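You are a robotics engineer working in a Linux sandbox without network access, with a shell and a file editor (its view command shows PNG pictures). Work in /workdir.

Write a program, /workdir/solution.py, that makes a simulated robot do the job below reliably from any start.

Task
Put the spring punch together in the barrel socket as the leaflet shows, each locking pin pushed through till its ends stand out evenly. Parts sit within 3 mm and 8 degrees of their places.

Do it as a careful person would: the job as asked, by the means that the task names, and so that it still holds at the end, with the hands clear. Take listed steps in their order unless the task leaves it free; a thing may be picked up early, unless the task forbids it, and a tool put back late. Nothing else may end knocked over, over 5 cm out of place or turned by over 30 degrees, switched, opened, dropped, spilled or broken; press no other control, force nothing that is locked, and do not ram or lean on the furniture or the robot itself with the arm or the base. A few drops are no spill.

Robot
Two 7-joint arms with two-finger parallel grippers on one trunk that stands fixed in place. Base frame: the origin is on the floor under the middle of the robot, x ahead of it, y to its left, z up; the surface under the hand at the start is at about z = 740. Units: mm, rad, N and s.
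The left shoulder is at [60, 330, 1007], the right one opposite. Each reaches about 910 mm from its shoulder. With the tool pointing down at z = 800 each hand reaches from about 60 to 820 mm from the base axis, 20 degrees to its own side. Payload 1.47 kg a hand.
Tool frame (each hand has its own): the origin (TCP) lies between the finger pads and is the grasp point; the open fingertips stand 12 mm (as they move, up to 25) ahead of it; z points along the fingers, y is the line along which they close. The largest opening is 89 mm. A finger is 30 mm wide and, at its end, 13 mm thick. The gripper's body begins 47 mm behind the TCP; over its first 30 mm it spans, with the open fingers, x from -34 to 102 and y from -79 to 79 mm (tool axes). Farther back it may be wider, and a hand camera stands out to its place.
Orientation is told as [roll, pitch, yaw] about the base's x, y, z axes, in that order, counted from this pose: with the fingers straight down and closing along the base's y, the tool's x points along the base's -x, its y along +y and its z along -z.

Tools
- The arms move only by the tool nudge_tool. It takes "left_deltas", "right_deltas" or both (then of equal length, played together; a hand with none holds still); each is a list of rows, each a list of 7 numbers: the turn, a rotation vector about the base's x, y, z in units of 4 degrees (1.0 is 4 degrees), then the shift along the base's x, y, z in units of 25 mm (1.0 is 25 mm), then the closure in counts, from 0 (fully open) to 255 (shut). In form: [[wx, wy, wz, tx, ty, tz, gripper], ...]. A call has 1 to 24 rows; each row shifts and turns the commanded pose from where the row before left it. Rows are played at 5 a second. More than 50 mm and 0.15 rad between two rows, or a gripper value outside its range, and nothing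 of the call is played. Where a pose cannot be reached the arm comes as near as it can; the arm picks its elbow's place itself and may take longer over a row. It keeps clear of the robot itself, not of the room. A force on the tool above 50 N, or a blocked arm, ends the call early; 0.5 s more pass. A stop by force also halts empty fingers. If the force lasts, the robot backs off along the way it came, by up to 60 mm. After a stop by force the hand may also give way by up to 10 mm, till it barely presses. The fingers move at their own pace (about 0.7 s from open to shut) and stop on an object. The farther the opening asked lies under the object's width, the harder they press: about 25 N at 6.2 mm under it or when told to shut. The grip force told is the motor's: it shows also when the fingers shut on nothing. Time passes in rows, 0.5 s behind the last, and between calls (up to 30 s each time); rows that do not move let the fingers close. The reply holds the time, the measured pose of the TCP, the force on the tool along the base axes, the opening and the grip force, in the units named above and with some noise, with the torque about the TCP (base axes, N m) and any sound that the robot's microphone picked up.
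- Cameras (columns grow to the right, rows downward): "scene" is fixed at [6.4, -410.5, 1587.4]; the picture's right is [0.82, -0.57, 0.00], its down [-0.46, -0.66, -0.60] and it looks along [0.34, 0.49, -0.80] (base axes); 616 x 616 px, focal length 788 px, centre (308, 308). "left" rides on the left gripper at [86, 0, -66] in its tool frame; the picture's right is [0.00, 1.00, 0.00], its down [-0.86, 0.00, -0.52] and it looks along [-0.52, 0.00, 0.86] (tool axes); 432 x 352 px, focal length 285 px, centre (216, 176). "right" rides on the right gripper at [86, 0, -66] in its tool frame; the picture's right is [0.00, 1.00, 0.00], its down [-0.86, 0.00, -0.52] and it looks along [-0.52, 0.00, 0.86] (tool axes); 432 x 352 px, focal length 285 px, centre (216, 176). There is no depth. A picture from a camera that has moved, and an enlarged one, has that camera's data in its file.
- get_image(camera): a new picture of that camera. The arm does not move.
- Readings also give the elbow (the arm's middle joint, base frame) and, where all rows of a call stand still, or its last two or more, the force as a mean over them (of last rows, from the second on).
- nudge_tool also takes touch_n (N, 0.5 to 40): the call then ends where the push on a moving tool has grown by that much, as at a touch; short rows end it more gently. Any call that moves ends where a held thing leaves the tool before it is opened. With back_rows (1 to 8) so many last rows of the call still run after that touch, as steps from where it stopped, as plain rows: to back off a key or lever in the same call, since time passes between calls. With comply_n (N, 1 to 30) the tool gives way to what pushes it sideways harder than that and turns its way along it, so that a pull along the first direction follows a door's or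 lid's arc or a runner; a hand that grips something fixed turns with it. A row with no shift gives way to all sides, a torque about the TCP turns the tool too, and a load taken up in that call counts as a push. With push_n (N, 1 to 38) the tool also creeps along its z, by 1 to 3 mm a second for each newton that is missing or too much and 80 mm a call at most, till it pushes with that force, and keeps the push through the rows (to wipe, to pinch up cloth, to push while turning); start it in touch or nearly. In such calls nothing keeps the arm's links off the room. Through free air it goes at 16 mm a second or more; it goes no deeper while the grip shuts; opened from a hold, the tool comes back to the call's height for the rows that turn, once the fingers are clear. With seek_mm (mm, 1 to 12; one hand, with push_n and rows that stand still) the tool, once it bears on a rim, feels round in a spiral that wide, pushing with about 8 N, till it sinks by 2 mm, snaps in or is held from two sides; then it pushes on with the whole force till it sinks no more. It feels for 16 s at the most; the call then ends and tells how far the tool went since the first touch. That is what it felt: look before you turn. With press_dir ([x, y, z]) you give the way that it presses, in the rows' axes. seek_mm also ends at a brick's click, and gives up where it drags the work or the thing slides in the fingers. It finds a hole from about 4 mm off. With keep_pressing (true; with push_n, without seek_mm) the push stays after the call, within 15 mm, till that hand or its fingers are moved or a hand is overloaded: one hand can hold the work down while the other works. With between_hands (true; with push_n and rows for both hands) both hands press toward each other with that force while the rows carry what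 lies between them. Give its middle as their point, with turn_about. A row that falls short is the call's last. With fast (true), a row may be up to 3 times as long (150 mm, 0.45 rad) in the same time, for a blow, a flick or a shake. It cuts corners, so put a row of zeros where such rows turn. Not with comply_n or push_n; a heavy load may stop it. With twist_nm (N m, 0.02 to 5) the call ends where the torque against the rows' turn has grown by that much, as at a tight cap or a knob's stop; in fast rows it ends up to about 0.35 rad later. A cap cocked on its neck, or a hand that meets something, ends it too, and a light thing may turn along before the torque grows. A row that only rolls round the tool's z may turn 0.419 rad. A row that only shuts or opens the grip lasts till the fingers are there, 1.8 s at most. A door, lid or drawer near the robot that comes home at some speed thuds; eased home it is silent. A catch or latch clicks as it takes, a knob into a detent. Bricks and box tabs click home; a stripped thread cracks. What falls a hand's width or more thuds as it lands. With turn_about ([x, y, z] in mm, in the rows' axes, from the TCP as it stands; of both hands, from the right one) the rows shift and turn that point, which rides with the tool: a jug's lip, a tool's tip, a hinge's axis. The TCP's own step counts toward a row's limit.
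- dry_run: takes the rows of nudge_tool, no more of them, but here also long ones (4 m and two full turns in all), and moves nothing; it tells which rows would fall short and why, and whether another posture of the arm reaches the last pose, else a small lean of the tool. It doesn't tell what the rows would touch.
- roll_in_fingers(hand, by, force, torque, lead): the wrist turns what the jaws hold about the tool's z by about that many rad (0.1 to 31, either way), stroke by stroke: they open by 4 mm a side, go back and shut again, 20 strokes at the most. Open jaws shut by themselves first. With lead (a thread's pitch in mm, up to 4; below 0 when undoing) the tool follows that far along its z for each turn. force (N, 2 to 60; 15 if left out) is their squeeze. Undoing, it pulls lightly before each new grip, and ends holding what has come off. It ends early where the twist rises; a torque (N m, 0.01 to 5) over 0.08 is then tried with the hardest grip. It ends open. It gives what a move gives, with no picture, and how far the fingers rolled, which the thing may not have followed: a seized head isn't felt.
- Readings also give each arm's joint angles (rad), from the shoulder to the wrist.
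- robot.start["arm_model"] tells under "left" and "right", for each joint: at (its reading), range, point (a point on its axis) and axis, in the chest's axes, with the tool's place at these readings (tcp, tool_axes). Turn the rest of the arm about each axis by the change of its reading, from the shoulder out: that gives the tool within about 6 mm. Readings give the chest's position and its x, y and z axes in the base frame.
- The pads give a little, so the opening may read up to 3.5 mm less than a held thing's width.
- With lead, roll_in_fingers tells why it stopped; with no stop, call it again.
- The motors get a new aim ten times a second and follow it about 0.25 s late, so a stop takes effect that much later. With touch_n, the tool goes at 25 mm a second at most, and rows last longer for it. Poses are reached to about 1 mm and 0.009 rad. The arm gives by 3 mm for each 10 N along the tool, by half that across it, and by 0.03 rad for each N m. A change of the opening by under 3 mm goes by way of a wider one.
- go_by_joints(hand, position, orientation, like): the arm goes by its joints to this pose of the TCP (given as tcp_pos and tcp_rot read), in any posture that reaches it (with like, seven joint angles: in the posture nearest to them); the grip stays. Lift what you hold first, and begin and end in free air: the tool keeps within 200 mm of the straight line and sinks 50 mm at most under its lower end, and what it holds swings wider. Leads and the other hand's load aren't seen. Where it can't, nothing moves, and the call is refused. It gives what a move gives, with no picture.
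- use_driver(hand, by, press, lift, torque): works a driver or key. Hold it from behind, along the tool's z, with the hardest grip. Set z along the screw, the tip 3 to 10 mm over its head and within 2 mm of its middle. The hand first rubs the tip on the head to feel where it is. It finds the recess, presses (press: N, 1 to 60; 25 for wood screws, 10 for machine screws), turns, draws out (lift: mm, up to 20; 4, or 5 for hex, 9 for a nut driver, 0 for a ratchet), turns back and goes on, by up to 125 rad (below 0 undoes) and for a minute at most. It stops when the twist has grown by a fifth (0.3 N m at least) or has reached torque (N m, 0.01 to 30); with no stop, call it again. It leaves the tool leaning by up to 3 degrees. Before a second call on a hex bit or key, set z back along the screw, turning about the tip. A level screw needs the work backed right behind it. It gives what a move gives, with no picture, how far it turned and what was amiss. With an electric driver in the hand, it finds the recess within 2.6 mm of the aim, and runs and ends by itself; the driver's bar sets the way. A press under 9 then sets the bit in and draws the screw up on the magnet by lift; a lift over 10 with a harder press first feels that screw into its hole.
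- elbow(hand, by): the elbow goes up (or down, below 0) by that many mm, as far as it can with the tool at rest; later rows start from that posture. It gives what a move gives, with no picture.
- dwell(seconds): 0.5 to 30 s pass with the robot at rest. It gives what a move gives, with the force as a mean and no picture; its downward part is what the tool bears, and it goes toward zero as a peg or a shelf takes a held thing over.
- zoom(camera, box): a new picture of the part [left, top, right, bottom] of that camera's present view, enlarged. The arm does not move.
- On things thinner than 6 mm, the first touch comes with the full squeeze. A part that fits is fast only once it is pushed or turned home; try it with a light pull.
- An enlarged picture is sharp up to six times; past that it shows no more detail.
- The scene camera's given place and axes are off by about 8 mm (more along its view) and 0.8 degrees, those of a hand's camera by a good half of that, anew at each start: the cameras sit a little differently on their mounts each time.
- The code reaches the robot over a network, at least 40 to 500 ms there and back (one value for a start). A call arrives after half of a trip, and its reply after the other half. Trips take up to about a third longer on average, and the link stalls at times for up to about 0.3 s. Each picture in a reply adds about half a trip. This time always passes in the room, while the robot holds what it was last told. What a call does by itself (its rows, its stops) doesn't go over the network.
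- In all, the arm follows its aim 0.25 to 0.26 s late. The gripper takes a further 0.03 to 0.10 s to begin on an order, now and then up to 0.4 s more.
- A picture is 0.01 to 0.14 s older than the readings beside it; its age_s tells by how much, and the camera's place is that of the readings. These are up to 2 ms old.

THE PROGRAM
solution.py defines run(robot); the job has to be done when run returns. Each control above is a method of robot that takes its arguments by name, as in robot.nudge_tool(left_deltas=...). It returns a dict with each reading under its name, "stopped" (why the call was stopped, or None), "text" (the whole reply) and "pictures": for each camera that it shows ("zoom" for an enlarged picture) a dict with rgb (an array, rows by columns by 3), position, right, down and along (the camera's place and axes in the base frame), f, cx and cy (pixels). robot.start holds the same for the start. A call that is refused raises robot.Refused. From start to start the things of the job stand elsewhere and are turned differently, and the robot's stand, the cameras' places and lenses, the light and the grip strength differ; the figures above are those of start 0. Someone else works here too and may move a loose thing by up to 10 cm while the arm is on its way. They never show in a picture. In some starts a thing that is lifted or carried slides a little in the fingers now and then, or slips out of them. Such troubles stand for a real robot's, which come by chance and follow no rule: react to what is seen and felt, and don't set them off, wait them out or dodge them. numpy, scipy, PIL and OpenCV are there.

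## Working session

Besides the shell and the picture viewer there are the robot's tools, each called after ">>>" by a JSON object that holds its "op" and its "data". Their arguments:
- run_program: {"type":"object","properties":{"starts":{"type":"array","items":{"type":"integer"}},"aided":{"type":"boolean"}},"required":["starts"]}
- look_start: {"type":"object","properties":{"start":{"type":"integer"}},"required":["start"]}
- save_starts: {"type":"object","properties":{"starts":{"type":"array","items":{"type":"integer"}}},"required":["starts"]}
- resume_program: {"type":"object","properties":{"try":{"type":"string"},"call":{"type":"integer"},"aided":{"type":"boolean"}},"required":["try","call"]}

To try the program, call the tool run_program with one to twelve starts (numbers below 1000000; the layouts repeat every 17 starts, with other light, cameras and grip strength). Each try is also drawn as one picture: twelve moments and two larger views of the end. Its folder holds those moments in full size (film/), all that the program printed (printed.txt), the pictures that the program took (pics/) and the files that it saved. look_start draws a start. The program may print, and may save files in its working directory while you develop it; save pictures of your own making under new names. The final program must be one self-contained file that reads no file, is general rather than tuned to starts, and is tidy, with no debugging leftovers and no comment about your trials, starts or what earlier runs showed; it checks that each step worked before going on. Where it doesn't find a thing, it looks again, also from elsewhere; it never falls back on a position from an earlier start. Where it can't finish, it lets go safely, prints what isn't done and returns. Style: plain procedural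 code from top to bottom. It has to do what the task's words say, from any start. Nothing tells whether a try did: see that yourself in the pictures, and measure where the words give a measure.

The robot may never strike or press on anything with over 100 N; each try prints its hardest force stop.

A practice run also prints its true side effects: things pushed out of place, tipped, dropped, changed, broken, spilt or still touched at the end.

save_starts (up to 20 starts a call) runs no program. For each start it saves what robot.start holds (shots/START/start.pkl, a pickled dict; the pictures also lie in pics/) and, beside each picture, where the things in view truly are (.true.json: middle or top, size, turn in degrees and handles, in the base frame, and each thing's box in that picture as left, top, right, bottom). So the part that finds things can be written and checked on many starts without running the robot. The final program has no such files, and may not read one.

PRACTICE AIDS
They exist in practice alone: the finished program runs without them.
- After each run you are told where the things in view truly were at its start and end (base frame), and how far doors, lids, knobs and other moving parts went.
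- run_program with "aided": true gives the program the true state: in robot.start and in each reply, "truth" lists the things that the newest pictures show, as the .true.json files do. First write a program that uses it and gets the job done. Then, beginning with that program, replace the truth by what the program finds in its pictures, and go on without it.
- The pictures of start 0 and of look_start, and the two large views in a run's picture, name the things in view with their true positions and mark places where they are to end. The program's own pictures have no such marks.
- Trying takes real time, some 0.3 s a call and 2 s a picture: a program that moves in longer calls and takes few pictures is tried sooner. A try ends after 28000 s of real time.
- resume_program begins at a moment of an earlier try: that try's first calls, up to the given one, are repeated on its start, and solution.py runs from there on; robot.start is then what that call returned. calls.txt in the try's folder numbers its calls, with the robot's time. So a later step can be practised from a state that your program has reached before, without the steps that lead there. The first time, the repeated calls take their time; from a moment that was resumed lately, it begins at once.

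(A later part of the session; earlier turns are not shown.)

>>> {"op": "run_program", "data": {"starts": [106,108,109,110,111,112,113,114,115,116,117,118], "aided": true}}

```text
start 106: the program ran to its end; ended at 622 s after 466 calls; force stops 0; side effects: none; picture: runs/018_start106/film.png
truly, at the start (base frame, mm): drilled barrel middle [247.0, -54.0, 782.0], turned -76.0 degrees; return spring middle [280.0, 147.0, 768.0], turned -80.0 degrees; pointed plunger middle [290.0, 90.0, 816.0], turned -80.0 degrees; locking pin middle [280.0, -280.0, 743.0], turned -154.0 degrees; outer spring middle [461.0, 262.0, 759.0], turned 112.0 degrees; brass collar middle [229.0, -135.0, 744.0], turned 99.0 degrees; locking pin middle [224.0, -162.0, 743.0], turned 151.0 degrees; leaflet middle [506.0, -61.0, 873.0], turned -89.0 degrees; pin rest middle [327.0, -160.0, 752.0], turned -90.0 degrees; plunger stand middle [280.0, 149.0, 765.0], turned -80.0 degrees
truly, at the end (base frame, mm): drilled barrel middle [317.0, -10.0, 792.0], turned -91.0 degrees; pointed plunger middle [317.0, -10.0, 828.0], turned -91.0 degrees; locking pin middle [317.0, -10.0, 885.0], turned -90.0 degrees; outer spring middle [317.0, -9.0, 854.0], turned 113.0 degrees; brass collar middle [317.0, -10.0, 877.0], turned 106.0 degrees; locking pin middle [317.0, -9.0, 822.0], turned -90.0 degrees; scrap tray middle [442.0, -550.0, 754.0], turned -90.0 degrees; leaflet middle [641.0, -750.0, 873.0], turned -90.0 degrees
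t 122 yaw 180 w 6.1 call 226
  hold pin True believed [27.7  0.  22.2] [57.3  0.  -0.3] true [26.3  0.  21.4] tilt 176 yaw 181 w 6.1 call 230
   SLID [-1.4  0.  -0.8]
pin at False [318.   -7.5 822.7] [-0.5, 0.8, 0.4]
  pin before (np.float64(-1.5999753728166624), -89) call 247
  pin released (np.float64(-1.5999753728158488), -91) call 250
  pin (array([-0.3,  0.6,  0. ]), -90) call 263
== outer spring t 345.1 call 263
  hold outer spring False believed [-0.6  0.  22.7] [ -0.1   0.  -57.3] true [-0.9 -1.2 22.7] tilt 0 yaw 37 w 23.8 call 278
  hold outer spring lifted believed [-0.6  0.  22.7] [ -0.1   0.  -57.3] true [-0.2  0.2 22.3] tilt 0 yaw 37 w 23.8 call 280
  hold outer spring True believed [-0.6  0.  22.7] [ -0.1   0.  -57.3] true [-0.1 -1.  22.1] tilt 0 yaw 37 w 23.8 call 283
seated at [317.6 -10.4 854. ] [-1.7, 1.0, 2.9]
  fitted outer spring (array([-0.3, -0.4,  0. ]), 0) call 298
== collar t 394.7 call 298
  hold collar False believed [ 0.1  0.  20.6] [  0.1   0.  -57.3] true [ 0.1  0.7 20.6] tilt 0 yaw 9 w 25.7 call 311
  hold collar lifted believed [ 0.1  0.  20.6] [  0.1   0.  -57.3] true [-0.1  0.1 20.4] tilt 0 yaw 9 w 25.7 call 313
  hold collar True believed [ 0.1  0.  20.6] [  0.1   0.  -57.3] true [-0.2 -0.1 20.3] tilt 0 yaw 16 w 25.0 call 315
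seated at [316.9 -10.7 877. ] [0.7, -0.7, -0.1]
  fitted collar (array([-0.3, -0.4,  0. ]), 0) call 332
== 1 t 439.3 call 332
SETBACK the pin is not where it was call 340
survey: [('pin', [257.0, -383.0, 743.0])] ['robot', 'stand', 'leaflet', 'rest', 'socket']
== 1 t 508.1 call 393
  hold pin False believed [-24.8   0.   17. ] [51.7  0.  24.7] true [-25.6   0.6  16.6] tilt 126 yaw 179 w 6.0 call 406
  hold pin lifted believed [-24.8   0.   17. ] [51.7  0.  24.7] true [-25.    0.5  16.5] tilt 126 yaw 179 w 6.0 call 408
  hold pin True believed [-24.8   0.   17. ] [51.7  0.  24.7] true [-26.   -0.1  16.7] tilt 126 yaw 180 w 6.0 call 412
  hold pin False believed [27.1  0.  22.5] [57.3  0.  -0.1] true [27.1 -0.1 22.5] tilt 123 yaw 180 w 6.1 call 431
  hold pin lifted believed [27.1  0.  22.5] [57.3  0.  -0.1] true [27.9  0.  22.2] tilt 123 yaw 180 w 6.1 call 433
  hold pin True believed [27.1  0.  22.5] [57.3  0.  -0.1] true [27.9 -0.  22.3] tilt 123 yaw 179 w 6.1 call 436
pin at False [317.1  -9.5 885.8] [0.5, 0.3, 0.1]
  pin before (np.float64(0.39999468604392674), -90) call 448
  pin released (np.float64(0.39999468604292676), -90) call 451
  pin (array([-0.3, -0.4, -1. ]), -90) call 464
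end t 621.8

start 108: the program ran to its end; ended at 835 s after 659 calls; force stops 0; side effects: none; picture: runs/018_start108/film.png
truly, at the start (base frame, mm): drilled barrel middle [288.0, 93.0, 782.0], turned 26.0 degrees; return spring middle [354.0, 214.0, 768.0], turned -99.0 degrees; pointed plunger middle [346.0, 157.0, 816.0], turned -99.0 degrees; locking pin middle [306.0, 25.0, 751.0], turned -19.0 degrees; outer spring middle [429.0, 160.0, 759.0], turned -172.0 degrees; brass collar middle [226.0, -63.0, 744.0], turned -71.0 degrees; locking pin middle [396.0, -78.0, 743.0], turned 44.0 degrees; leaflet middle [558.0, -109.0, 873.0], turned -86.0 degrees; plunger stand middle [354.0, 216.0, 765.0], turned -99.0 degrees; pin rest middle [327.0, -160.0, 752.0], turned -90.0 degrees
truly, at the end (base frame, mm): drilled barrel middle [317.0, -10.0, 792.0], turned -91.0 degrees; pointed plunger middle [390.0, -78.0, 749.0], turned 133.0 degrees; locking pin middle [318.0, -11.0, 822.0], turned 90.0 degrees; outer spring middle [318.0, -12.0, 854.0], turned -167.0 degrees; brass collar middle [318.0, -11.0, 877.0], turned -73.0 degrees; locking pin middle [318.0, -11.0, 884.0], turned 90.0 degrees; scrap tray middle [442.0, -550.0, 754.0], turned -90.0 degrees; leaflet middle [641.0, -750.0, 873.0], turned -90.0 degrees
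ght hand): the held thing left the tool; the commanded pose is now the measured one call 441
survey: [('plunger', [390.0, -78.0, 749.0]), ('pin', [393.0, 78.0, 743.0]), ('outer spring', [429.0, 160.0, 759.0]), ('collar', [218.0, -57.0, 744.0]), ('pin', [416.0, -97.0, 743.0])] ['robot', 'stand', 'leaflet', 'rest', 'socket']
== 0 t 608.6 call 491
  hold pin False believed [27.4  0.  22. ] [57.3  0.   0.1] true [27.4 -0.1 22. ] tilt 55 yaw 180 w 6.0 call 503
  hold pin lifted believed [27.4  0.  22. ] [57.3  0.   0.1] true [27.9 -0.  21.3] tilt 55 yaw 180 w 6.0 call 505
  hold pin True believed [27.4  0.  22. ] [57.3  0.   0.1] true [27.7  0.8 21.5] tilt 1 yaw 180 w 6.0 call 507
pin at False [317.4 -13.6 822.1] [0.2, 0.5, -0.8]
  pin before (np.float64(-3.3999995966646828), 90) call 523
  pin released (np.float64(-3.399999596663869), 90) call 526
  pin (array([ 0.7, -0.4,  0. ]), 90) call 539
== outer spring t 674.7 call 539
  hold outer spring False believed [ 0.   0.  21.8] [  0.5   0.  -57.3] true [ 0.   0.1 21.8] tilt 0 yaw 99 w 23.9 call 553
  hold outer spring lifted believed [ 0.   0.  21.8] [  0.5   0.  -57.3] true [ 0.5 -0.1 21.8] tilt 0 yaw 99 w 23.9 call 555
  hold outer spring True believed [ 0.   0.  21.8] [  0.5   0.  -57.3] true [-0.3 -0.1 21.1] tilt 0 yaw 102 w 23.4 call 557
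seated at [317.5 -12.2 853.7] [-1.1, -0.2, 1.9]
  fitted outer spring (array([ 0.7, -1.4,  0. ]), 0) call 572
== collar t 720.3 call 572
  hold collar False believed [ 0.   0.  20.6] [  0.4   0.  -57.3] true [ 0.  -0.2 20.6] tilt 0 yaw 198 w 25.2 call 585
  hold collar lifted believed [ 0.   0.  20.6] [  0.4   0.  -57.3] true [-0.   0.3 20.5] tilt 0 yaw 198 w 25.2 call 587
  hold collar True believed [ 0.   0.  20.6] [  0.4   0.  -57.3] true [-0.3  0.2 21. ] tilt 1 yaw 198 w 25.2 call 589
seated at [318.1 -11.7 877.2] [0.6, 0.8, 3.1]
  fitted collar (array([ 0.7, -0.4,  0. ]), 0) call 606
== 1 t 762.7 call 606
  hold pin False believed [28.4  0.  21.9] [57.3  0.  -0.2] true [28.4 -0.4 21.9] tilt 101 yaw 180 w 6.1 call 620
  hold pin lifted believed [28.4  0.  21.9] [57.3  0.  -0.2] true [28.6  0.5 21.3] tilt 101 yaw 180 w 6.1 call 622
  hold pin True believed [28.4  0.  21.9] [57.3  0.  -0.2] true [28.  -0.2 21.8] tilt 101 yaw 180 w 6.1 call 625
pin at False [317.9 -11.2 885.4] [-1.1, 0.1, 0.3]
  pin before (np.float64(-0.3999959033741915), 90) call 641
  pin released (np.float64(-0.3999959033761915), 90) call 644
  pin (array([ 0.7, -0.4, -2. ]), 90) call 657
end t 834.8

start 109: the program ran to its end; ended at 572 s after 420 calls; force stops 0; side effects: none; picture: runs/018_start109/film.png
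truly, at the start (base frame, mm): drilled barrel middle [226.0, 98.0, 782.0], turned -25.0 degrees; return spring middle [366.0, 164.0, 768.0], turned -76.0 degrees; pointed plunger middle [380.0, 108.0, 816.0], turned -76.0 degrees; locking pin middle [393.0, -68.0, 743.0], turned -170.0 degrees; outer spring middle [237.0, -114.0, 759.0], turned -57.0 degrees; brass collar middle [452.0, 174.0, 744.0], turned 122.0 degrees; locking pin middle [389.0, 43.0, 743.0], turned -20.0 degrees; leaflet middle [564.0, -175.0, 873.0], turned -93.0 degrees; pin rest middle [327.0, -210.0, 752.0], turned -90.0 degrees; plunger stand middle [365.0, 166.0, 765.0], turned -76.0 degrees
truly, at the end (base frame, mm): drilled barrel middle [317.0, -60.0, 792.0], turned 91.0 degrees; return spring middle [317.0, -60.0, 778.0], turned -89.0 degrees; pointed plunger middle [317.0, -60.0, 828.0], turned -90.0 degrees; locking pin middle [317.0, -61.0, 822.0], turned 91.0 degrees; outer spring middle [317.0, -59.0, 854.0], turned -56.0 degrees; brass collar middle [317.0, -60.0, 877.0], turned 122.0 degrees; locking pin middle [317.0, -60.0, 885.0], turned -90.0 degrees; scrap tray middle [442.0, -600.0, 754.0], turned -90.0 degrees
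 [  0.1   0.  -57.3] true [-0.2  0.6 69. ] tilt 0 yaw 179 w 18.6 call 219
  hold plunger True believed [ 0.2  0.  69.3] [  0.1   0.  -57.3] true [ 0.5  0.5 67.9] tilt 1 yaw 179 w 18.6 call 222
seated at [317.6 -59.  827.6] [-0.3, 0.5, 0.4]
  fitted plunger (array([-0.3, -0.4,  0. ]), 0) call 239
  azimuth plunger -90
== 0 t 321.4 call 243
  hold pin False believed [27.8  0.  23.5] [57.3  0.   0. ] true [27.8 -0.1 23.5] tilt 10 yaw 0 w 6.0 call 258
  hold pin lifted believed [27.8  0.  23.5] [57.3  0.   0. ] true [28.5  0.2 22.8] tilt 10 yaw 0 w 6.0 call 260
  hold pin True believed [27.8  0.  23.5] [57.3  0.   0. ] true [28.5  0.2 22.8] tilt 44 yaw 0 w 6.0 call 264
pin at False [316.8 -59.4 822.1] [-0.4, 1.9, 1.0]
  pin before (np.float64(0.399999985209404), 90) call 280
  pin released (np.float64(0.39999998521021735), 90) call 283
  pin (array([-0.3, -0.4,  0. ]), 90) call 297
== outer spring t 404.1 call 297
  hold outer spring False believed [ 0.4  0.  22.4] [ -0.1   0.  -57.3] true [ 0.4  0.5 22.4] tilt 0 yaw 214 w 24.0 call 313
  hold outer spring lifted believed [ 0.4  0.  22.4] [ -0.1   0.  -57.3] true [ 0.9  0.7 22. ] tilt 0 yaw 214 w 24.0 call 315
  hold outer spring True believed [ 0.4  0.  22.4] [ -0.1   0.  -57.3] true [ 1.2  0.  22.6] tilt 0 yaw 214 w 24.0 call 317
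seated at [317.5 -59.9 854.1] [-0.3, 0.3, 0.4]
  fitted outer spring (array([-0.3, -0.4,  0. ]), 0) call 336
== collar t 455.6 call 336
  hold collar False believed [ 0.9  0.  21.6] [ -0.1   0.  -57.3] true [ 0.9 -0.6 21.6] tilt 0 yaw 32 w 25.9 call 350
  hold collar lifted believed [ 0.9  0.  21.6] [ -0.1   0.  -57.3] true [ 0.5  0.  21.9] tilt 0 yaw 32 w 25.9 call 352
  hold collar True believed [ 0.9  0.  21.6] [ -0.1   0.  -57.3] true [ 1.6  0.7 21.9] tilt 0 yaw 32 w 25.9 call 355
seated at [318.1 -59.8 877.5] [0.6, 1.1, 0.4]
  fitted collar (array([ 0.7, -0.4,  0. ]), 0) call 370
== 1 t 500.1 call 370
  hold pin False believed [30.2  0.  23.6] [57.3  0.  -0.3] true [30.2 -0.8 23.6] tilt 4 yaw 1 w 5.8 call 385
  hold pin lifted believed [30.2  0.  23.6] [57.3  0.  -0.3] true [29.7 -0.2 23.3] tilt 4 yaw 1 w 5.8 call 387
  hold pin True believed [30.2  0.  23.6] [57.3  0.  -0.3] true [28.8 -0.6 23.3] tilt 4 yaw 1 w 5.8 call 389
   SLID [-1.4 -0.6 -0.2]
pin at True [317.5 -63.2 885.9] [1.2, -2.4, 0.2]
  pin before (np.float64(-3.3999979539311975), -90) call 400
  pin released (np.float64(-16.39999013072793), -91) call 403
  pin (array([-0.3, -0.4, -1. ]), -90) call 418
end t 572.0

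start 110: the program ran to its end; ended at 660 s after 588 calls; force stops 0; side effects: sp pin0 on the floor; picture: runs/018_start110/film.png
truly, at the start (base frame, mm): drilled barrel middle [501.0, 97.0, 782.0], turned -69.0 degrees; return spring middle [362.0, 110.0, 768.0], turned -91.0 degrees; pointed plunger middle [361.0, 52.0, 816.0], turned -91.0 degrees; locking pin middle [279.0, 74.0, 743.0], turned -112.0 degrees; outer spring middle [374.0, -181.0, 759.0], turned 3.0 degrees; brass collar middle [320.0, -189.0, 744.0], turned -18.0 degrees; locking pin middle [233.0, -101.0, 743.0], turned -30.0 degrees; plunger stand middle [362.0, 112.0, 765.0], turned -91.0 degrees; leaflet middle [611.0, -239.0, 873.0], turned -82.0 degrees; pin rest middle [327.0, -260.0, 752.0], turned -90.0 degrees
truly, at the end (base frame, mm): drilled barrel middle [317.0, -110.0, 792.0], turned -91.0 degrees; pointed plunger middle [317.0, -110.0, 828.0], turned -90.0 degrees; outer spring middle [317.0, -109.0, 854.0], turned 3.0 degrees; brass collar middle [318.0, -110.0, 877.0], turned 14.0 degrees; locking pin middle [317.0, -109.0, 822.0], turned -90.0 degrees; scrap tray middle [442.0, -650.0, 754.0], turned -90.0 degrees
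215 heard: thud
survey: [('pin', [181.0, 107.0, 20.0]), ('outer spring', [374.0, -181.0, 759.0]), ('collar', [320.0, -189.0, 744.0]), ('pin', [233.0, -101.0, 743.0])] ['robot', 'stand', 'leaflet', 'rest', 'socket']
== 0 t 323.5 call 267
  hold pin False believed [27.3  0.  22.5] [57.3  0.   0. ] true [27.8  0.1 22.5] tilt 4 yaw 181 w 5.8 call 279
  hold pin lifted believed [27.3  0.  22.5] [57.3  0.   0. ] true [28.9 -0.2 22. ] tilt 4 yaw 181 w 5.8 call 281
   SLID [ 1.6 -0.2 -0.5]
  hold pin True believed [28.9 -0.  22. ] [57.3  0.   0. ] true [28.1  0.3 22.2] tilt 50 yaw 180 w 5.8 call 283
pin at True [ 317.2 -104.7  822.5] [-0.8, 0.7, 1.0]
  pin before (np.float64(-5.599920637042782), -90) call 295
  pin released (np.float64(-9.599863949216424), -90) call 298
  pin (array([-0.3,  1.6,  0. ]), -90) call 312
  pin (array([-0.3,  0.6,  0. ]), -90) call 326
== outer spring t 411.2 call 326
  hold outer spring False believed [ 0.2  0.  22.5] [ -0.2   0.  -57.3] true [ 0.2 -0.8 22.5] tilt 0 yaw 93 w 24.1 call 340
  hold outer spring lifted believed [ 0.2  0.  22.5] [ -0.2   0.  -57.3] true [ 0.5  0.3 22.1] tilt 0 yaw 93 w 24.1 call 342
  hold outer spring True believed [ 0.2  0.  22.5] [ -0.2   0.  -57.3] true [ 0.5  0.7 22.1] tilt 0 yaw 93 w 24.1 call 344
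seated at [ 317.9 -109.   854.5] [-0.7, 0.2, 1.0]
  fitted outer spring (array([-0.3,  0.6,  0. ]), 0) call 359
== collar t 455.3 call 359
  hold collar False believed [-11.7   0.   22.1] [ 30.    0.  -48.8] true [-11.7   0.2  22.1] tilt 0 yaw 72 w 25.2 call 373
  hold collar lifted believed [-11.7   0.   22.1] [ 30.    0.  -48.8] true [-12.8  -0.7  22. ] tilt 0 yaw 72 w 25.2 call 375
  hold collar True believed [-11.7   0.   22.1] [ 30.    0.  -48.8] true [-12.4   0.4  21.5] tilt 0 yaw 72 w 25.2 call 377
seated at [ 317.6 -108.7  878.9] [-0.1, 0.1, -0.3]
  fitted collar (array([ 0.7, -0.4,  0. ]), 0) call 394
== 1 t 495.4 call 394
SETBACK no way to take the pin call 396
survey: [('pin', [164.0, 126.0, 3.0])] ['robot', 'stand', 'leaflet', 'rest', 'socket']
== 1 t 540.4 call 444
SETBACK no way to take the pin call 444
survey: [('pin', [164.0, 126.0, 3.0])] ['robot', 'stand', 'leaflet', 'rest', 'socket']
== 1 t 580.1 call 492
SETBACK no way to take the pin call 492
survey: [('pin', [164.0, 126.0, 3.0])] ['robot', 'stand', 'leaflet', 'rest', 'socket']
== 1 t 619.2 call 540
SETBACK no way to take the pin call 540
survey: [('pin', [164.0, 126.0, 3.0])] ['robot', 'stand', 'leaflet', 'rest', 'socket']
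end t 659.7

start 111: the program ran to its end; ended at 674 s after 517 calls; force stops 0; side effects: none; picture: runs/018_start111/film.png
truly, at the start (base frame, mm): drilled barrel middle [267.0, 147.0, 782.0], turned 180.0 degrees; return spring middle [342.0, 40.0, 768.0], turned -91.0 degrees; pointed plunger middle [341.0, -18.0, 816.0], turned -91.0 degrees; locking pin middle [411.0, -304.0, 743.0], turned 141.0 degrees; outer spring middle [450.0, 36.0, 759.0], turned 124.0 degrees; brass collar middle [255.0, -8.0, 744.0], turned 26.0 degrees; locking pin middle [222.0, -155.0, 743.0], turned 140.0 degrees; leaflet middle [615.0, -23.0, 873.0], turned -91.0 degrees; plunger stand middle [342.0, 42.0, 765.0], turned -91.0 degrees; pin rest middle [327.0, -260.0, 752.0], turned -90.0 degrees
truly, at the end (base frame, mm): drilled barrel middle [317.0, -110.0, 792.0], turned 90.0 degrees; pointed plunger middle [317.0, -110.0, 828.0], turned -89.0 degrees; locking pin middle [317.0, -110.0, 885.0], turned 90.0 degrees; outer spring middle [317.0, -110.0, 854.0], turned 125.0 degrees; brass collar middle [317.0, -110.0, 877.0], turned 32.0 degrees; locking pin middle [317.0, -109.0, 822.0], turned 90.0 degrees; scrap tray middle [442.0, -650.0, 754.0], turned -90.0 degrees
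3  0.   0. ] true [28.2  0.3 23. ] tilt 0 yaw 0 w 6.1 call 230
  hold pin True believed [28.1  0.  23.8] [57.3  0.   0. ] true [27.9  1.5 23.4] tilt 54 yaw 0 w 6.1 call 233
   SLID [-0.3  1.5 -0.3]
touch at [317.6 -82.9 822.1]
pin at False [ 318.9 -107.1  822.3] [-0.2, -0.2, 0.5]
  pin before (np.float64(-1.5999999129019062), 89) call 249
  pin released (np.float64(-2.5999998584667705), 89) call 252
  pin (array([0.7, 1.6, 0. ]), 89) call 268
  pin (array([0.7, 1.6, 0. ]), 89) call 283
  pin (array([0.7, 1.6, 0. ]), 89) call 297
  pin (array([0.7, 1.6, 0. ]), 89) call 312
SETBACK the pin does not stand out evenly call 321
== outer spring t 438.7 call 321
  hold outer spring False believed [-1.5  0.  22.7] [ -0.1   0.  -57.3] true [-1.5 -0.  22.7] tilt 0 yaw 35 w 24.2 call 336
  hold outer spring lifted believed [-1.5  0.  22.7] [ -0.1   0.  -57.3] true [-1.2 -0.  22.4] tilt 0 yaw 35 w 24.2 call 338
  hold outer spring True believed [-1.5  0.  22.7] [ -0.1   0.  -57.3] true [-0.9 -0.2 22.2] tilt 0 yaw 35 w 24.2 call 341
seated at [ 317.7 -109.6  854. ] [-0.8, -0.2, -0.8]
  fitted outer spring (array([-0.3, -0.4,  0. ]), 0) call 357
== collar t 485.6 call 357
SETBACK the collar is not where it was call 365
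survey: [('pin', [411.0, -304.0, 743.0]), ('collar', [251.0, 56.0, 744.0])] ['robot', 'leaflet', 'stand', 'rest', 'socket']
== collar t 546.1 call 418
  hold collar False believed [-0.2  0.  22. ] [  0.1   0.  -57.3] true [-0.2 -0.1 22. ] tilt 0 yaw 121 w 25.9 call 430
  hold collar lifted believed [-0.2  0.  22. ] [  0.1   0.  -57.3] true [ 0.7  0.4 20.8] tilt 0 yaw 121 w 25.9 call 432
   SLID [ 1.   0.4 -1.2]
  hold collar True believed [ 0.7  0.  20.8] [  0.1   0.  -57.3] true [ 0.1  0.2 21.8] tilt 0 yaw 122 w 25.9 call 435
seated at [ 318.5 -108.7  879. ] [0.0, 0.1, -0.1]
  fitted collar (array([ 0.7, -0.4,  0. ]), 0) call 451
== 1 t 584.2 call 451
  hold pin False believed [27.6  0.  23.4] [57.3  0.  -0.1] true [27.6 -0.7 23.4] tilt 3 yaw 181 w 5.9 call 467
  hold pin lifted believed [27.6  0.  23.4] [57.3  0.  -0.1] true [26.9 -0.2 23.5] tilt 3 yaw 181 w 5.9 call 469
  hold pin True believed [27.6  0.  23.4] [57.3  0.  -0.1] true [26.7  0.1 23.7] tilt 3 yaw 180 w 5.9 call 472
pin at False [ 316.  -108.6  886.3] [0.1, 0.0, -1.5]
  pin before (np.float64(0.5999830672826905), 90) call 485
  pin released (np.float64(-2.399932269127791), 90) call 488
  pin (array([-0.3, -1.4, -1. ]), 90) call 502
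  pin (array([-0.3, -0.4, -1. ]), 90) call 515
end t 673.9

start 112: the program ran to its end; ended at 638 s after 562 calls; force stops 0; side effects: none; picture: runs/018_start112/film.png
truly, at the start (base frame, mm): drilled barrel middle [385.0, -91.0, 782.0], turned 10.0 degrees; return spring middle [377.0, 70.0, 768.0], turned -90.0 degrees; pointed plunger middle [377.0, 12.0, 816.0], turned -90.0 degrees; locking pin middle [259.0, 49.0, 743.0], turned 6.0 degrees; outer spring middle [245.0, 110.0, 759.0], turned -22.0 degrees; brass collar middle [415.0, -175.0, 744.0], turned 78.0 degrees; locking pin middle [266.0, 3.0, 743.0], turned -57.0 degrees; plunger stand middle [377.0, 72.0, 765.0], turned -90.0 degrees; pin rest middle [327.0, -260.0, 752.0], turned -90.0 degrees; leaflet middle [593.0, -208.0, 873.0], turned -93.0 degrees
truly, at the end (base frame, mm): drilled barrel middle [317.0, -110.0, 792.0], turned 89.0 degrees; pointed plunger middle [317.0, -110.0, 828.0], turned -90.0 degrees; locking pin middle [259.0, 49.0, 743.0], turned 6.0 degrees; outer spring middle [322.0, -13.0, 752.0], turned -122.0 degrees; brass collar middle [415.0, -175.0, 744.0], turned 78.0 degrees; locking pin middle [317.0, -110.0, 822.0], turned -91.0 degrees; scrap tray middle [442.0, -650.0, 754.0], turned -90.0 degrees
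 w 18.5 call 255
  hold plunger lifted believed [ 0.8  0.  69.8] [  0.1   0.  -57.3] true [ 0.8 -0.  69.5] tilt 1 yaw 180 w 18.5 call 257
  hold plunger True believed [ 0.8  0.  69.8] [  0.1   0.  -57.3] true [ 0.8  0.4 69.6] tilt 1 yaw 180 w 18.5 call 259
seated at [ 317.7 -110.4  828.5] [-0.8, 1.4, 0.5]
  fitted plunger (array([-0.3, -0.4,  0. ]), 0) call 280
  azimuth plunger -90
== 0 t 345.5 call 284
  hold pin False believed [28.5  0.  21.3] [57.3  0.  -0.1] true [28.5  0.1 21.3] tilt 2 yaw 0 w 6.0 call 297
  hold pin lifted believed [28.5  0.  21.3] [57.3  0.  -0.1] true [29.7 -0.5 21.4] tilt 1 yaw 0 w 6.0 call 299
  hold pin True believed [28.5  0.  21.3] [57.3  0.  -0.1] true [29.3 -1.1 20.8] tilt 61 yaw 0 w 6.0 call 302
pin at False [ 317.3 -111.6  821.7] [0.3, -0.1, 0.0]
  pin before (np.float64(-0.3999942863862288), -89) call 318
  pin released (np.float64(-1.3999800023511764), -91) call 321
  pin (array([-0.3, -1.4,  0. ]), -91) call 335
  pin (array([-0.3, -0.4,  0. ]), -91) call 349
== outer spring t 443.4 call 349
  hold outer spring False believed [ 0.6  0.  21.6] [ -0.4   0.  -57.3] true [ 0.6 -0.4 21.6] tilt 0 yaw 68 w 23.4 call 365
  hold outer spring lifted believed [ 0.6  0.  21.6] [ -0.4   0.  -57.3] true [-0.3  1.6 21.8] tilt 0 yaw 68 w 23.4 call 367
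   SLID [-0.9  1.6  0.2]
   STOP 368 stopped in row 15 (right hand): the held thing left the tool; the commanded pose is now the measured one
   NOTE 368 heard: thud
SETBACK stopped in row 15 (right hand): the held thing left the tool; the commanded pose is now the measured one call 368
survey: [('pin', [259.0, 49.0, 743.0]), ('outer spring', [322.0, -13.0, 752.0]), ('collar', [415.0, -175.0, 744.0])] ['robot', 'stand', 'leaflet', 'rest', 'socket']
== outer spring t 513.0 call 418
SETBACK no way to take the outer spring call 418
survey: [('pin', [259.0, 49.0, 743.0]), ('outer spring', [322.0, -13.0, 752.0]), ('collar', [415.0, -175.0, 744.0])] ['robot', 'stand', 'leaflet', 'rest', 'socket']
== outer spring t 552.0 call 466
SETBACK no way to take the outer spring call 466
survey: [('pin', [259.0, 49.0, 743.0]), ('outer spring', [322.0, -13.0, 752.0]), ('collar', [415.0, -175.0, 744.0])] ['robot', 'stand', 'leaflet', 'rest', 'socket']
== outer spring t 594.5 call 514
SETBACK no way to take the outer spring call 514
survey: [('pin', [259.0, 49.0, 743.0]), ('outer spring', [322.0, -13.0, 752.0]), ('collar', [415.0, -175.0, 744.0])] ['robot', 'stand', 'leaflet', 'rest', 'socket']
end t 638.2

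start 113: the program crashed; ended at 126 s after 96 calls; force stops 0; side effects: none; picture: runs/018_start113/film.png
truly, at the start (base frame, mm): drilled barrel middle [219.0, -157.0, 782.0], turned 125.0 degrees; return spring middle [404.0, 73.0, 768.0], turned -83.0 degrees; pointed plunger middle [411.0, 16.0, 816.0], turned -83.0 degrees; locking pin middle [370.0, -343.0, 743.0], turned 26.0 degrees; outer spring middle [283.0, 120.0, 759.0], turned -144.0 degrees; brass collar middle [294.0, 222.0, 744.0], turned -145.0 degrees; locking pin middle [409.0, -125.0, 743.0], turned -90.0 degrees; plunger stand middle [404.0, 75.0, 765.0], turned -83.0 degrees; pin rest middle [327.0, -260.0, 752.0], turned -90.0 degrees; leaflet middle [608.0, -41.0, 873.0], turned -80.0 degrees
truly, at the end (base frame, mm): drilled barrel middle [251.0, -69.0, 782.0], turned 122.0 degrees; return spring middle [404.0, 73.0, 768.0], turned -83.0 degrees; pointed plunger middle [411.0, 16.0, 816.0], turned -83.0 degrees; outer spring middle [283.0, 120.0, 759.0], turned -144.0 degrees; brass collar middle [294.0, 222.0, 744.0], turned -145.0 degrees; locking pin middle [409.0, -125.0, 743.0], turned -90.0 degrees; pin rest middle [327.0, -260.0, 752.0], turned -90.0 degrees; plunger stand middle [404.0, 75.0, 765.0], turned -83.0 degrees; scrap tray middle [442.0, -650.0, 754.0], turned -90.0 degrees; leaflet middle [608.0, -41.0, 873.0], turned -80.0 degrees
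survey: [('barrel', [219.0, -157.0, 782.0]), ('return spring', [404.0, 73.0, 768.0]), ('plunger', [411.0, 16.0, 816.0]), ('pin', [370.0, -343.0, 743.0]), ('outer spring', [283.0, 120.0, 759.0]), ('collar', [294.0, 222.0, 744.0]), ('pin', [409.0, -125.0, 743.0])] ['robot', 'stand', 'leaflet', 'rest', 'socket']
== room t 112.7 call 88
== barrel t 112.7 call 88
Traceback (most recent call last):
  File "solution.py", line 1136, in run
    step(arg)
    ~~~~^^^^^
  File "solution.py", line 805, in fit_upright
    hand = take(kind, seat_poses)
  File "solution.py", line 630, in take
    pick_up(grip, wanted)
    ~~~~~~~^^^^^^^^^^^^^^
  File "solution.py", line 730, in pick_up
    find_bore(hand, part)
    ~~~~~~~~~^^^^^^^^^^^^
  File "solution.py", line 1104, in find_bore
    print("  azimuth", part.kind, round(np.degrees(p.yaw)))
                                                   ^^^^^
AttributeError: 'NoneType' object has no attribute 'yaw'

start 114: the program ran to its end; ended at 627 s after 439 calls; force stops 0; side effects: none; picture: runs/018_start114/film.png
truly, at the start (base frame, mm): drilled barrel middle [447.0, -49.0, 782.0], turned 171.0 degrees; return spring middle [390.0, 124.0, 768.0], turned -119.0 degrees; pointed plunger middle [361.0, 73.0, 816.0], turned -119.0 degrees; locking pin middle [425.0, -245.0, 743.0], turned -1.0 degrees; outer spring middle [244.0, 130.0, 759.0], turned 151.0 degrees; brass collar middle [427.0, -161.0, 744.0], turned -44.0 degrees; locking pin middle [260.0, -74.0, 743.0], turned -115.0 degrees; pin rest middle [327.0, -160.0, 752.0], turned -90.0 degrees; plunger stand middle [391.0, 126.0, 765.0], turned -119.0 degrees; leaflet middle [589.0, 86.0, 873.0], turned -87.0 degrees
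truly, at the end (base frame, mm): drilled barrel middle [317.0, -10.0, 792.0], turned -90.0 degrees; return spring middle [317.0, -10.0, 778.0], turned -120.0 degrees; pointed plunger middle [317.0, -10.0, 828.0], turned -90.0 degrees; locking pin middle [317.0, -9.0, 822.0], turned 90.0 degrees; outer spring middle [317.0, -10.0, 854.0], turned 150.0 degrees; brass collar middle [317.0, -10.0, 877.0], turned -45.0 degrees; locking pin middle [317.0, -9.0, 885.0], turned -90.0 degrees; scrap tray middle [442.0, -550.0, 754.0], turned -90.0 degrees; leaflet middle [641.0, -750.0, 873.0], turned -90.0 degrees
7.3] true [ 0.1  0.4 69.8] tilt 0 yaw 1 w 18.2 call 208
seated at [317.2 -10.2 827.8] [-0.1, 0.4, -0.2]
  fitted plunger (array([-0.3, -0.4,  0. ]), 0) call 228
  azimuth plunger -90
== 0 t 318.9 call 232
  hold pin False believed [27.3  0.  22.7] [57.3  0.   0. ] true [27.3 -0.5 22.7] tilt 4 yaw 181 w 6.2 call 245
  hold pin lifted believed [27.3  0.  22.7] [57.3  0.   0. ] true [26.8  0.8 23.5] tilt 4 yaw 181 w 6.2 call 247
  hold pin True believed [27.3  0.  22.7] [57.3  0.   0. ] true [27.3 -0.3 22.6] tilt 62 yaw 180 w 6.2 call 249
pin at False [317.6 -12.2 822.2] [1.3, 0.2, -0.3]
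  pin before (np.float64(-2.399995687231052), 90) call 260
  pin released (np.float64(-3.399993890243073), 90) call 263
  pin (array([-0.3, -0.4,  0. ]), 90) call 277
== outer spring t 388.0 call 277
  hold outer spring False believed [ 0.5  0.  21.5] [  0.    0.  -57.3] true [ 1.5 -0.2 21.5] tilt 0 yaw 241 w 24.1 call 292
  hold outer spring lifted believed [ 0.5  0.  21.5] [  0.    0.  -57.3] true [ 0.8  1.3 21.9] tilt 0 yaw 241 w 24.1 call 294
  hold outer spring True believed [ 0.5  0.  21.5] [  0.    0.  -57.3] true [ 0.6  0.8 20.5] tilt 0 yaw 241 w 24.1 call 297
seated at [317.3 -10.4 853.4] [0.1, -0.4, 0.6]
  fitted outer spring (array([-0.3,  0.6,  0. ]), 0) call 316
== collar t 440.4 call 316
  hold collar False believed [-0.3  0.  22. ] [  0.3   0.  -57.3] true [-0.3 -0.4 22. ] tilt 0 yaw 46 w 25.2 call 331
  hold collar lifted believed [-0.3  0.  22. ] [  0.3   0.  -57.3] true [-0.1  0.6 21.5] tilt 0 yaw 46 w 25.2 call 333
  hold collar True believed [-0.3  0.  22. ] [  0.3   0.  -57.3] true [-0.7  0.2 21.9] tilt 0 yaw 46 w 25.2 call 335
seated at [316.6 -10.5 876.6] [-0.5, -0.6, -0.4]
  fitted collar (array([-0.3, -1.4,  0. ]), 0) call 348
== 1 t 483.0 call 348
  hold pin False believed [28.   0.  22.8] [57.3  0.   0.3] true [28.   0.2 22.8] tilt 12 yaw 180 w 6.2 call 361
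  hold pin lifted believed [28.   0.  22.8] [57.3  0.   0.3] true [27.3  0.5 23.3] tilt 12 yaw 180 w 6.2 call 363
  hold pin True believed [28.   0.  22.8] [57.3  0.   0.3] true [27.4 -0.7 22.4] tilt 12 yaw 180 w 6.2 call 366
pin at False [317.4 -10.5 886.5] [0.1, -1.1, -0.9]
  pin before (np.float64(0.39999980942211744), -90) call 377
  pin released (np.float64(-5.59999733192256), -90) call 380
  pin (array([-0.3,  1.6, -1. ]), -90) call 395
  pin (array([-0.3,  1.6, -1. ]), -90) call 410
  pin (array([-0.3,  1.6, -1. ]), -90) call 423
  pin (array([-0.3,  0.6, -1. ]), -90) call 437
end t 626.6

start 115: the program ran to its end; ended at 543 s after 463 calls; force stops 0; side effects: none; picture: runs/018_start115/film.png
truly, at the start (base frame, mm): drilled barrel middle [465.0, 49.0, 782.0], turned -86.0 degrees; return spring middle [364.0, 225.0, 768.0], turned -108.0 degrees; pointed plunger middle [347.0, 169.0, 816.0], turned -108.0 degrees; locking pin middle [298.0, 79.0, 743.0], turned 155.0 degrees; outer spring middle [428.0, -10.0, 759.0], turned 62.0 degrees; brass collar middle [369.0, 85.0, 744.0], turned -155.0 degrees; locking pin middle [301.0, -232.0, 743.0], turned -163.0 degrees; pin rest middle [377.0, -160.0, 752.0], turned -90.0 degrees; plunger stand middle [365.0, 227.0, 765.0], turned -108.0 degrees; leaflet middle [671.0, 45.0, 873.0], turned -77.0 degrees
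truly, at the end (base frame, mm): drilled barrel middle [367.0, -10.0, 792.0], turned -92.0 degrees; pointed plunger middle [367.0, -10.0, 828.0], turned -93.0 degrees; locking pin middle [367.0, -9.0, 822.0], turned 89.0 degrees; outer spring middle [367.0, -10.0, 854.0], turned 65.0 degrees; brass collar middle [367.0, -10.0, 877.0], turned -158.0 degrees; locking pin middle [367.0, -9.0, 885.0], turned -90.0 degrees; scrap tray middle [492.0, -550.0, 754.0], turned -90.0 degrees
r (array([-0.3, -1.4,  0. ]), 0) call 213
  azimuth plunger -87
  azimuth plunger -90
== 0 t 275.5 call 231
  hold pin False believed [27.9  0.  21.3] [57.3  0.   0. ] true [28.8 -0.7 21.3] tilt 2 yaw 0 w 6.3 call 246
  hold pin lifted believed [27.9  0.  21.3] [57.3  0.   0. ] true [29.3  0.5 21.1] tilt 2 yaw 0 w 6.3 call 248
  hold pin True believed [27.9  0.  21.3] [57.3  0.   0. ] true [29.  -0.4 21.2] tilt 52 yaw 0 w 6.3 call 251
pin at False [366.1  -7.6 821.7] [-0.4, 0.1, -0.1]
  pin before (np.float64(-0.5999955569261445), 90) call 264
  pin released (np.float64(-1.5999881518026549), 89) call 267
  pin (array([-0.3,  0.6,  0. ]), 90) call 281
== outer spring t 339.0 call 281
SETBACK the outer spring is not where it was call 288
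survey: [('outer spring', [424.0, -62.0, 759.0]), ('collar', [369.0, 85.0, 744.0]), ('pin', [301.0, -232.0, 743.0])] ['robot', 'stand', 'leaflet', 'rest', 'socket']
== outer spring t 393.7 call 341
  hold outer spring False believed [ 0.6  0.  21.4] [  0.1   0.  -57.3] true [ 0.6  1.  21.4] tilt 0 yaw 142 w 23.6 call 354
  hold outer spring lifted believed [ 0.6  0.  21.4] [  0.1   0.  -57.3] true [ 0.2 -0.5 22.1] tilt 0 yaw 141 w 23.6 call 356
  hold outer spring True believed [ 0.6  0.  21.4] [  0.1   0.  -57.3] true [ 0.8 -0.8 22.6] tilt 0 yaw 142 w 23.6 call 358
seated at [367.2  -8.8 854.6] [0.9, -0.1, 0.3]
  fitted outer spring (array([-0.3,  0.6,  0. ]), 0) call 376
== collar t 435.2 call 376
  hold collar False believed [ 1.1  0.  20.3] [ -0.2   0.  -57.3] true [ 0.2 -0.4 20.3] tilt 0 yaw 84 w 26.0 call 390
  hold collar lifted believed [ 1.1  0.  20.3] [ -0.2   0.  -57.3] true [-0.  -0.4 19.9] tilt 0 yaw 84 w 26.0 call 392
  hold collar True believed [ 1.1  0.  20.3] [ -0.2   0.  -57.3] true [-0.   0.1 19.8] tilt 0 yaw 84 w 26.0 call 395
seated at [368.8  -9.3 877.1] [-0.2, -0.4, 0.8]
  fitted collar (array([0.7, 0.6, 0. ]), 0) call 412
== 1 t 475.1 call 412
  hold pin False believed [28.   0.  22.3] [57.3  0.  -0.3] true [28.   0.2 22.3] tilt 2 yaw 180 w 6.2 call 427
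  hold pin lifted believed [28.   0.  22.3] [57.3  0.  -0.3] true [27.8  0.4 22.3] tilt 2 yaw 180 w 6.2 call 429
  hold pin True believed [28.   0.  22.3] [57.3  0.  -0.3] true [27.6  0.4 21.5] tilt 2 yaw 180 w 6.2 call 431
pin at False [368.   -8.1 886.2] [-0.2, 5.2, 0.4]
  pin before (np.float64(-1.59999970698741), -90) call 443
  pin released (np.float64(-12.599997692526891), -90) call 446
  pin (array([-0.3,  0.6, -1. ]), -90) call 461
end t 543.3

start 116: the program ran to its end; ended at 635 s after 420 calls; force stops 0; side effects: none; picture: runs/018_start116/film.png
truly, at the start (base frame, mm): drilled barrel middle [498.0, 96.0, 782.0], turned 28.0 degrees; return spring middle [672.0, 177.0, 768.0], turned -108.0 degrees; pointed plunger middle [654.0, 122.0, 816.0], turned -108.0 degrees; locking pin middle [549.0, 165.0, 743.0], turned -139.0 degrees; outer spring middle [495.0, 44.0, 759.0], turned -85.0 degrees; brass collar middle [620.0, 4.0, 744.0], turned 35.0 degrees; locking pin middle [683.0, -79.0, 743.0], turned -5.0 degrees; pin rest middle [577.0, -110.0, 752.0], turned -90.0 degrees; plunger stand middle [673.0, 179.0, 765.0], turned -108.0 degrees
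truly, at the end (base frame, mm): drilled barrel middle [567.0, 40.0, 792.0], turned 91.0 degrees; pointed plunger middle [567.0, 40.0, 828.0], turned -90.0 degrees; locking pin middle [567.0, 41.0, 822.0], turned -90.0 degrees; outer spring middle [567.0, 40.0, 854.0], turned -84.0 degrees; brass collar middle [567.0, 40.0, 877.0], turned 49.0 degrees; locking pin middle [567.0, 40.0, 885.0], turned 90.0 degrees
t 0 yaw 177 w 18.4 call 208
  hold plunger True believed [ 0.1  0.  70.9] [ -0.1   0.  -57.3] true [ 0.9 -0.5 70.4] tilt 0 yaw 177 w 18.4 call 211
seated at [567.3  40.9 827.4] [-0.2, 0.4, -2.4]
  fitted plunger (array([-0.3, -0.4,  0. ]), 0) call 230
  azimuth plunger -90
== 0 t 358.3 call 234
  hold pin False believed [28.4  0.  23.5] [57.3  0.   0.1] true [27.7  0.9 23.5] tilt 3 yaw 179 w 5.7 call 250
  hold pin lifted believed [28.4  0.  23.5] [57.3  0.   0.1] true [27.9  0.2 23.4] tilt 3 yaw 179 w 5.7 call 252
  hold pin True believed [28.4  0.  23.5] [57.3  0.   0.1] true [28.   1.4 23. ] tilt 57 yaw 180 w 5.7 call 254
   SLID [-0.4  1.4 -0.4]
pin at False [567.3  42.1 822.2] [0.4, 0.7, 0.8]
  pin before (np.float64(-2.5999942410721166), -89) call 270
  pin released (np.float64(-2.5999942410721166), -90) call 273
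  pin (array([-0.3,  0.6,  0. ]), -90) call 288
== outer spring t 438.3 call 288
  hold outer spring False believed [-0.5  0.  21.6] [  0.4   0.  -57.3] true [-0.9 -0.2 21.6] tilt 0 yaw 245 w 24.1 call 303
  hold outer spring lifted believed [-0.5  0.  21.6] [  0.4   0.  -57.3] true [-2.5 -0.4 20.9] tilt 0 yaw 245 w 24.1 call 305
   SLID [-2.  -0.4 -0.7]
  hold outer spring True believed [-2.5 -0.  20.9] [  0.4   0.  -57.3] true [-1.9 -0.2 21.4] tilt 0 yaw 245 w 24.1 call 308
seated at [567.4  41.2 854.5] [-0.6, 1.3, 1.5]
  fitted outer spring (array([-0.3, -0.4,  0. ]), 0) call 327
== collar t 495.2 call 327
  hold collar False believed [-8.9  0.  22.8] [ 17.    0.  -54.7] true [-8.9 -0.9 22.8] tilt 0 yaw 274 w 26.2 call 342
  hold collar lifted believed [-8.9  0.  22.8] [ 17.    0.  -54.7] true [-9.4  0.2 23.9] tilt 0 yaw 274 w 26.2 call 344
  hold collar True believed [-8.9  0.  22.8] [ 17.    0.  -54.7] true [-8.8  1.2 23.3] tilt 0 yaw 274 w 26.2 call 347
seated at [566.7  39.2 877.6] [-0.1, -0.1, 0.3]
  fitted collar (array([-1.3, -1.4,  0. ]), 0) call 364
== 1 t 549.7 call 364
  hold pin False believed [27.6  0.  23.5] [57.3  0.   0.4] true [27.6  0.2 23.5] tilt 4 yaw 181 w 6.0 call 380
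  hold pin lifted believed [27.6  0.  23.5] [57.3  0.   0.4] true [28.5  0.2 23.1] tilt 4 yaw 181 w 6.0 call 382
  hold pin True believed [27.6  0.  23.5] [57.3  0.   0.4] true [27.4 -0.1 23.7] tilt 4 yaw 180 w 6.0 call 385
pin at False [565.7  40.4 885.3] [-0.8, -0.4, -0.4]
  pin before (np.float64(0.5999989655793754), 90) call 400
  pin released (np.float64(-0.39999931038525977), 90) call 403
  pin (array([-0.3, -0.4, -1. ]), 90) call 418
end t 635.1

start 117: the program ran to its end; ended at 664 s after 533 calls; force stops 0; side effects: none; picture: runs/018_start117/film.png
truly, at the start (base frame, mm): drilled barrel middle [237.0, 61.0, 782.0], turned 130.0 degrees; return spring middle [376.0, 92.0, 768.0], turned -99.0 degrees; pointed plunger middle [367.0, 35.0, 816.0], turned -99.0 degrees; locking pin middle [240.0, -82.0, 743.0], turned 138.0 degrees; outer spring middle [471.0, -113.0, 759.0], turned 146.0 degrees; brass collar middle [462.0, -1.0, 744.0], turned -136.0 degrees; locking pin middle [423.0, -129.0, 743.0], turned 130.0 degrees; plunger stand middle [376.0, 94.0, 765.0], turned -99.0 degrees; pin rest middle [327.0, -260.0, 752.0], turned -90.0 degrees; leaflet middle [644.0, -190.0, 873.0], turned -83.0 degrees
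truly, at the end (base frame, mm): drilled barrel middle [317.0, -110.0, 792.0], turned 89.0 degrees; pointed plunger middle [317.0, -111.0, 828.0], turned -91.0 degrees; locking pin middle [317.0, -110.0, 822.0], turned 90.0 degrees; outer spring middle [317.0, -110.0, 854.0], turned 137.0 degrees; brass collar middle [317.0, -111.0, 877.0], turned -136.0 degrees; locking pin middle [317.0, -111.0, 885.0], turned 90.0 degrees; scrap tray middle [442.0, -650.0, 754.0], turned -90.0 degrees
lt 20 yaw 1 w 6.1 call 250
  hold pin True believed [27.7  0.  21.8] [57.3  0.   0. ] true [26.8 -1.1 22.1] tilt 35 yaw 1 w 6.1 call 252
   SLID [-1.  -1.1  0.4]
pin at False [ 317.5 -105.9  822.2] [-0.5, -0.3, 0.3]
  pin before (np.float64(-2.599999959392838), 90) call 268
  pin released (np.float64(-2.599999959392838), 90) call 271
  pin (array([-0.3,  1.6,  0. ]), 90) call 284
  pin (array([-0.3, -0.4,  0. ]), 90) call 298
== outer spring t 379.6 call 298
SETBACK the outer spring is not where it was call 306
survey: [('outer spring', [509.0, -194.0, 759.0]), ('collar', [462.0, -1.0, 744.0]), ('pin', [423.0, -129.0, 743.0])] ['robot', 'stand', 'leaflet', 'rest', 'socket']
== outer spring t 436.0 call 359
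  hold outer spring False believed [ 0.5  0.  22.5] [ -0.    0.  -57.3] true [-0.4 -0.3 22.5] tilt 1 yaw 167 w 23.2 call 371
  hold outer spring lifted believed [ 0.5  0.  22.5] [ -0.    0.  -57.3] true [ 0.4  1.3 21.7] tilt 1 yaw 167 w 23.2 call 373
   SLID [-0.1  1.3 -0.8]
  hold outer spring True believed [ 0.4  0.  21.7] [ -0.    0.  -57.3] true [ 0.3 -0.4 23.1] tilt 0 yaw 167 w 23.2 call 376
seated at [ 318.  -109.6  854.6] [-0.1, 0.7, 0.3]
  fitted outer spring (array([ 0.7, -0.4,  0. ]), 0) call 391
== collar t 474.8 call 391
  hold collar False believed [-0.2  0.  20.7] [ -0.1   0.  -57.3] true [-0.9  0.6 20.7] tilt 0 yaw 328 w 26.0 call 404
  hold collar lifted believed [-0.2  0.  20.7] [ -0.1   0.  -57.3] true [-0.5 -0.2 21.1] tilt 0 yaw 328 w 26.0 call 406
  hold collar True believed [-0.2  0.  20.7] [ -0.1   0.  -57.3] true [-0.9 -0.6 21.5] tilt 0 yaw 328 w 26.0 call 410
seated at [ 317.7 -108.4  877.3] [0.2, -0.3, 0.3]
  fitted collar (array([0.7, 0.6, 0. ]), 0) call 427
== 1 t 517.2 call 427
  hold pin False believed [28.2  0.  22.2] [57.3  0.  -0.3] true [28.2  0.1 22.2] tilt 6 yaw 179 w 6.0 call 442
  hold pin lifted believed [28.2  0.  22.2] [57.3  0.  -0.3] true [27.5 -0.1 22.3] tilt 6 yaw 179 w 6.0 call 444
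  hold pin True believed [28.2  0.  22.2] [57.3  0.  -0.3] true [27.3  0.5 21.8] tilt 6 yaw 179 w 6.0 call 447
pin at False [ 316.9 -110.3  886.2] [-0.1, 0.5, -0.4]
  pin before (np.float64(-1.3999999914868821), 90) call 463
  pin released (np.float64(-2.3999999854070797), 90) call 466
  pin (array([-0.3, -1.4, -1. ]), 90) call 480
  pin (array([-0.3, -1.4, -1. ]), 90) call 494
  pin (array([-0.3, -1.4, -1. ]), 90) call 508
  pin (array([-0.3, -1.4, -1. ]), 90) call 524
SETBACK the pin does not stand out evenly call 531
end t 663.5

start 118: the program ran to its end; ended at 753 s after 433 calls; force stops 0; side effects: none; picture: runs/018_start118/film.png
truly, at the start (base frame, mm): drilled barrel middle [387.0, 87.0, 782.0], turned -21.0 degrees; return spring middle [398.0, 220.0, 768.0], turned -72.0 degrees; pointed plunger middle [416.0, 164.0, 816.0], turned -72.0 degrees; locking pin middle [461.0, -258.0, 743.0], turned -126.0 degrees; outer spring middle [524.0, -71.0, 759.0], turned 108.0 degrees; brass collar middle [543.0, 321.0, 744.0], turned -19.0 degrees; locking pin middle [513.0, 104.0, 743.0], turned -123.0 degrees; plunger stand middle [397.0, 222.0, 765.0], turned -72.0 degrees; pin rest middle [377.0, -160.0, 752.0], turned -90.0 degrees; leaflet middle [700.0, 34.0, 873.0], turned -97.0 degrees
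truly, at the end (base frame, mm): drilled barrel middle [367.0, -10.0, 792.0], turned -91.0 degrees; pointed plunger middle [367.0, -10.0, 828.0], turned -90.0 degrees; locking pin middle [367.0, -10.0, 822.0], turned -91.0 degrees; outer spring middle [367.0, -10.0, 854.0], turned 107.0 degrees; brass collar middle [367.0, -10.0, 877.0], turned -19.0 degrees; locking pin middle [368.0, -9.0, 885.0], turned -91.0 degrees; scrap tray middle [492.0, -550.0, 754.0], turned -90.0 degrees
0
seated at [367.4  -9.1 827.2] [-0.6, -1.3, 1.1]
  fitted plunger (array([-0.3, -0.4,  0. ]), 0) call 207
  azimuth plunger -91
== 0 t 357.6 call 211
  hold pin False believed [28.2  0.  21.6] [57.3  0.   0. ] true [29.   0.2 20.6] tilt 8 yaw 358 w 6.0 call 224
  hold pin lifted believed [28.2  0.  21.6] [57.3  0.   0. ] true [28.9  0.5 21.1] tilt 8 yaw 358 w 6.0 call 226
  hold pin True believed [28.2  0.  21.6] [57.3  0.   0. ] true [28.2  2.4 21.4] tilt 47 yaw 359 w 6.0 call 228
   SLID [ 0.   2.4 -0.2]
touch at [367.3 -39.1 821.3]
pin at False [365.1 -10.6 821.8] [-0.2, -0.5, -1.6]
  pin before (np.float64(-1.399999418278492), -90) call 253
  pin released (np.float64(-1.3999994182776787), -91) call 256
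  pin (array([-0.3, -0.4,  0. ]), -91) call 271
== outer spring t 459.0 call 271
  hold outer spring False believed [ 0.3  0.  23. ] [ -0.1   0.  -57.3] true [ 0.3  0.1 23. ] tilt 0 yaw 197 w 23.6 call 287
  hold outer spring lifted believed [ 0.3  0.  23. ] [ -0.1   0.  -57.3] true [ 0.6 -0.  22.2] tilt 0 yaw 197 w 23.6 call 289
  hold outer spring True believed [ 0.3  0.  23. ] [ -0.1   0.  -57.3] true [-0.6  0.1 23.1] tilt 0 yaw 198 w 23.6 call 292
seated at [367.2  -9.9 853.3] [1.3, 0.3, 1.1]
  fitted outer spring (array([-0.3, -0.4,  0. ]), 0) call 307
== collar t 521.9 call 307
  hold collar False believed [ 0.5  0.  21.5] [  0.1   0.  -57.3] true [ 0.5  0.2 21.5] tilt 0 yaw 252 w 25.3 call 321
  hold collar lifted believed [ 0.5  0.  21.5] [  0.1   0.  -57.3] true [-0.1 -0.2 22.1] tilt 0 yaw 252 w 25.3 call 323
  hold collar True believed [ 0.5  0.  21.5] [  0.1   0.  -57.3] true [-0. -1. 21.] tilt 0 yaw 252 w 25.3 call 325
seated at [368.3  -9.2 876.5] [-0.3, 0.1, 2.7]
  fitted collar (array([-0.3, -0.4,  0. ]), 0) call 338
== 1 t 573.4 call 338
  hold pin False believed [27.   0.  21.6] [57.3  0.   0.1] true [27.9  0.2 21.6] tilt 3 yaw 179 w 6.1 call 352
  hold pin lifted believed [27.   0.  21.6] [57.3  0.   0.1] true [27.1 -1.  21. ] tilt 3 yaw 179 w 6.1 call 354
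  hold pin True believed [27.   0.  21.6] [57.3  0.   0.1] true [27.1  0.4 20.9] tilt 3 yaw 179 w 6.1 call 357
pin at True [366.2  -5.8 885.4] [-0.4, 3.2, 0.9]
  pin before (np.float64(-3.5999998290751143), -90) call 373
  pin released (np.float64(-15.599999259324514), -91) call 376
  pin (array([-0.3,  1.6, -1. ]), -91) call 391
  pin (array([-0.3,  1.6, -1. ]), -91) call 404
  pin (array([-0.3,  1.6, -1. ]), -91) call 418
  pin (array([ 0.7,  0.6, -1. ]), -91) call 431
end t 752.7
```

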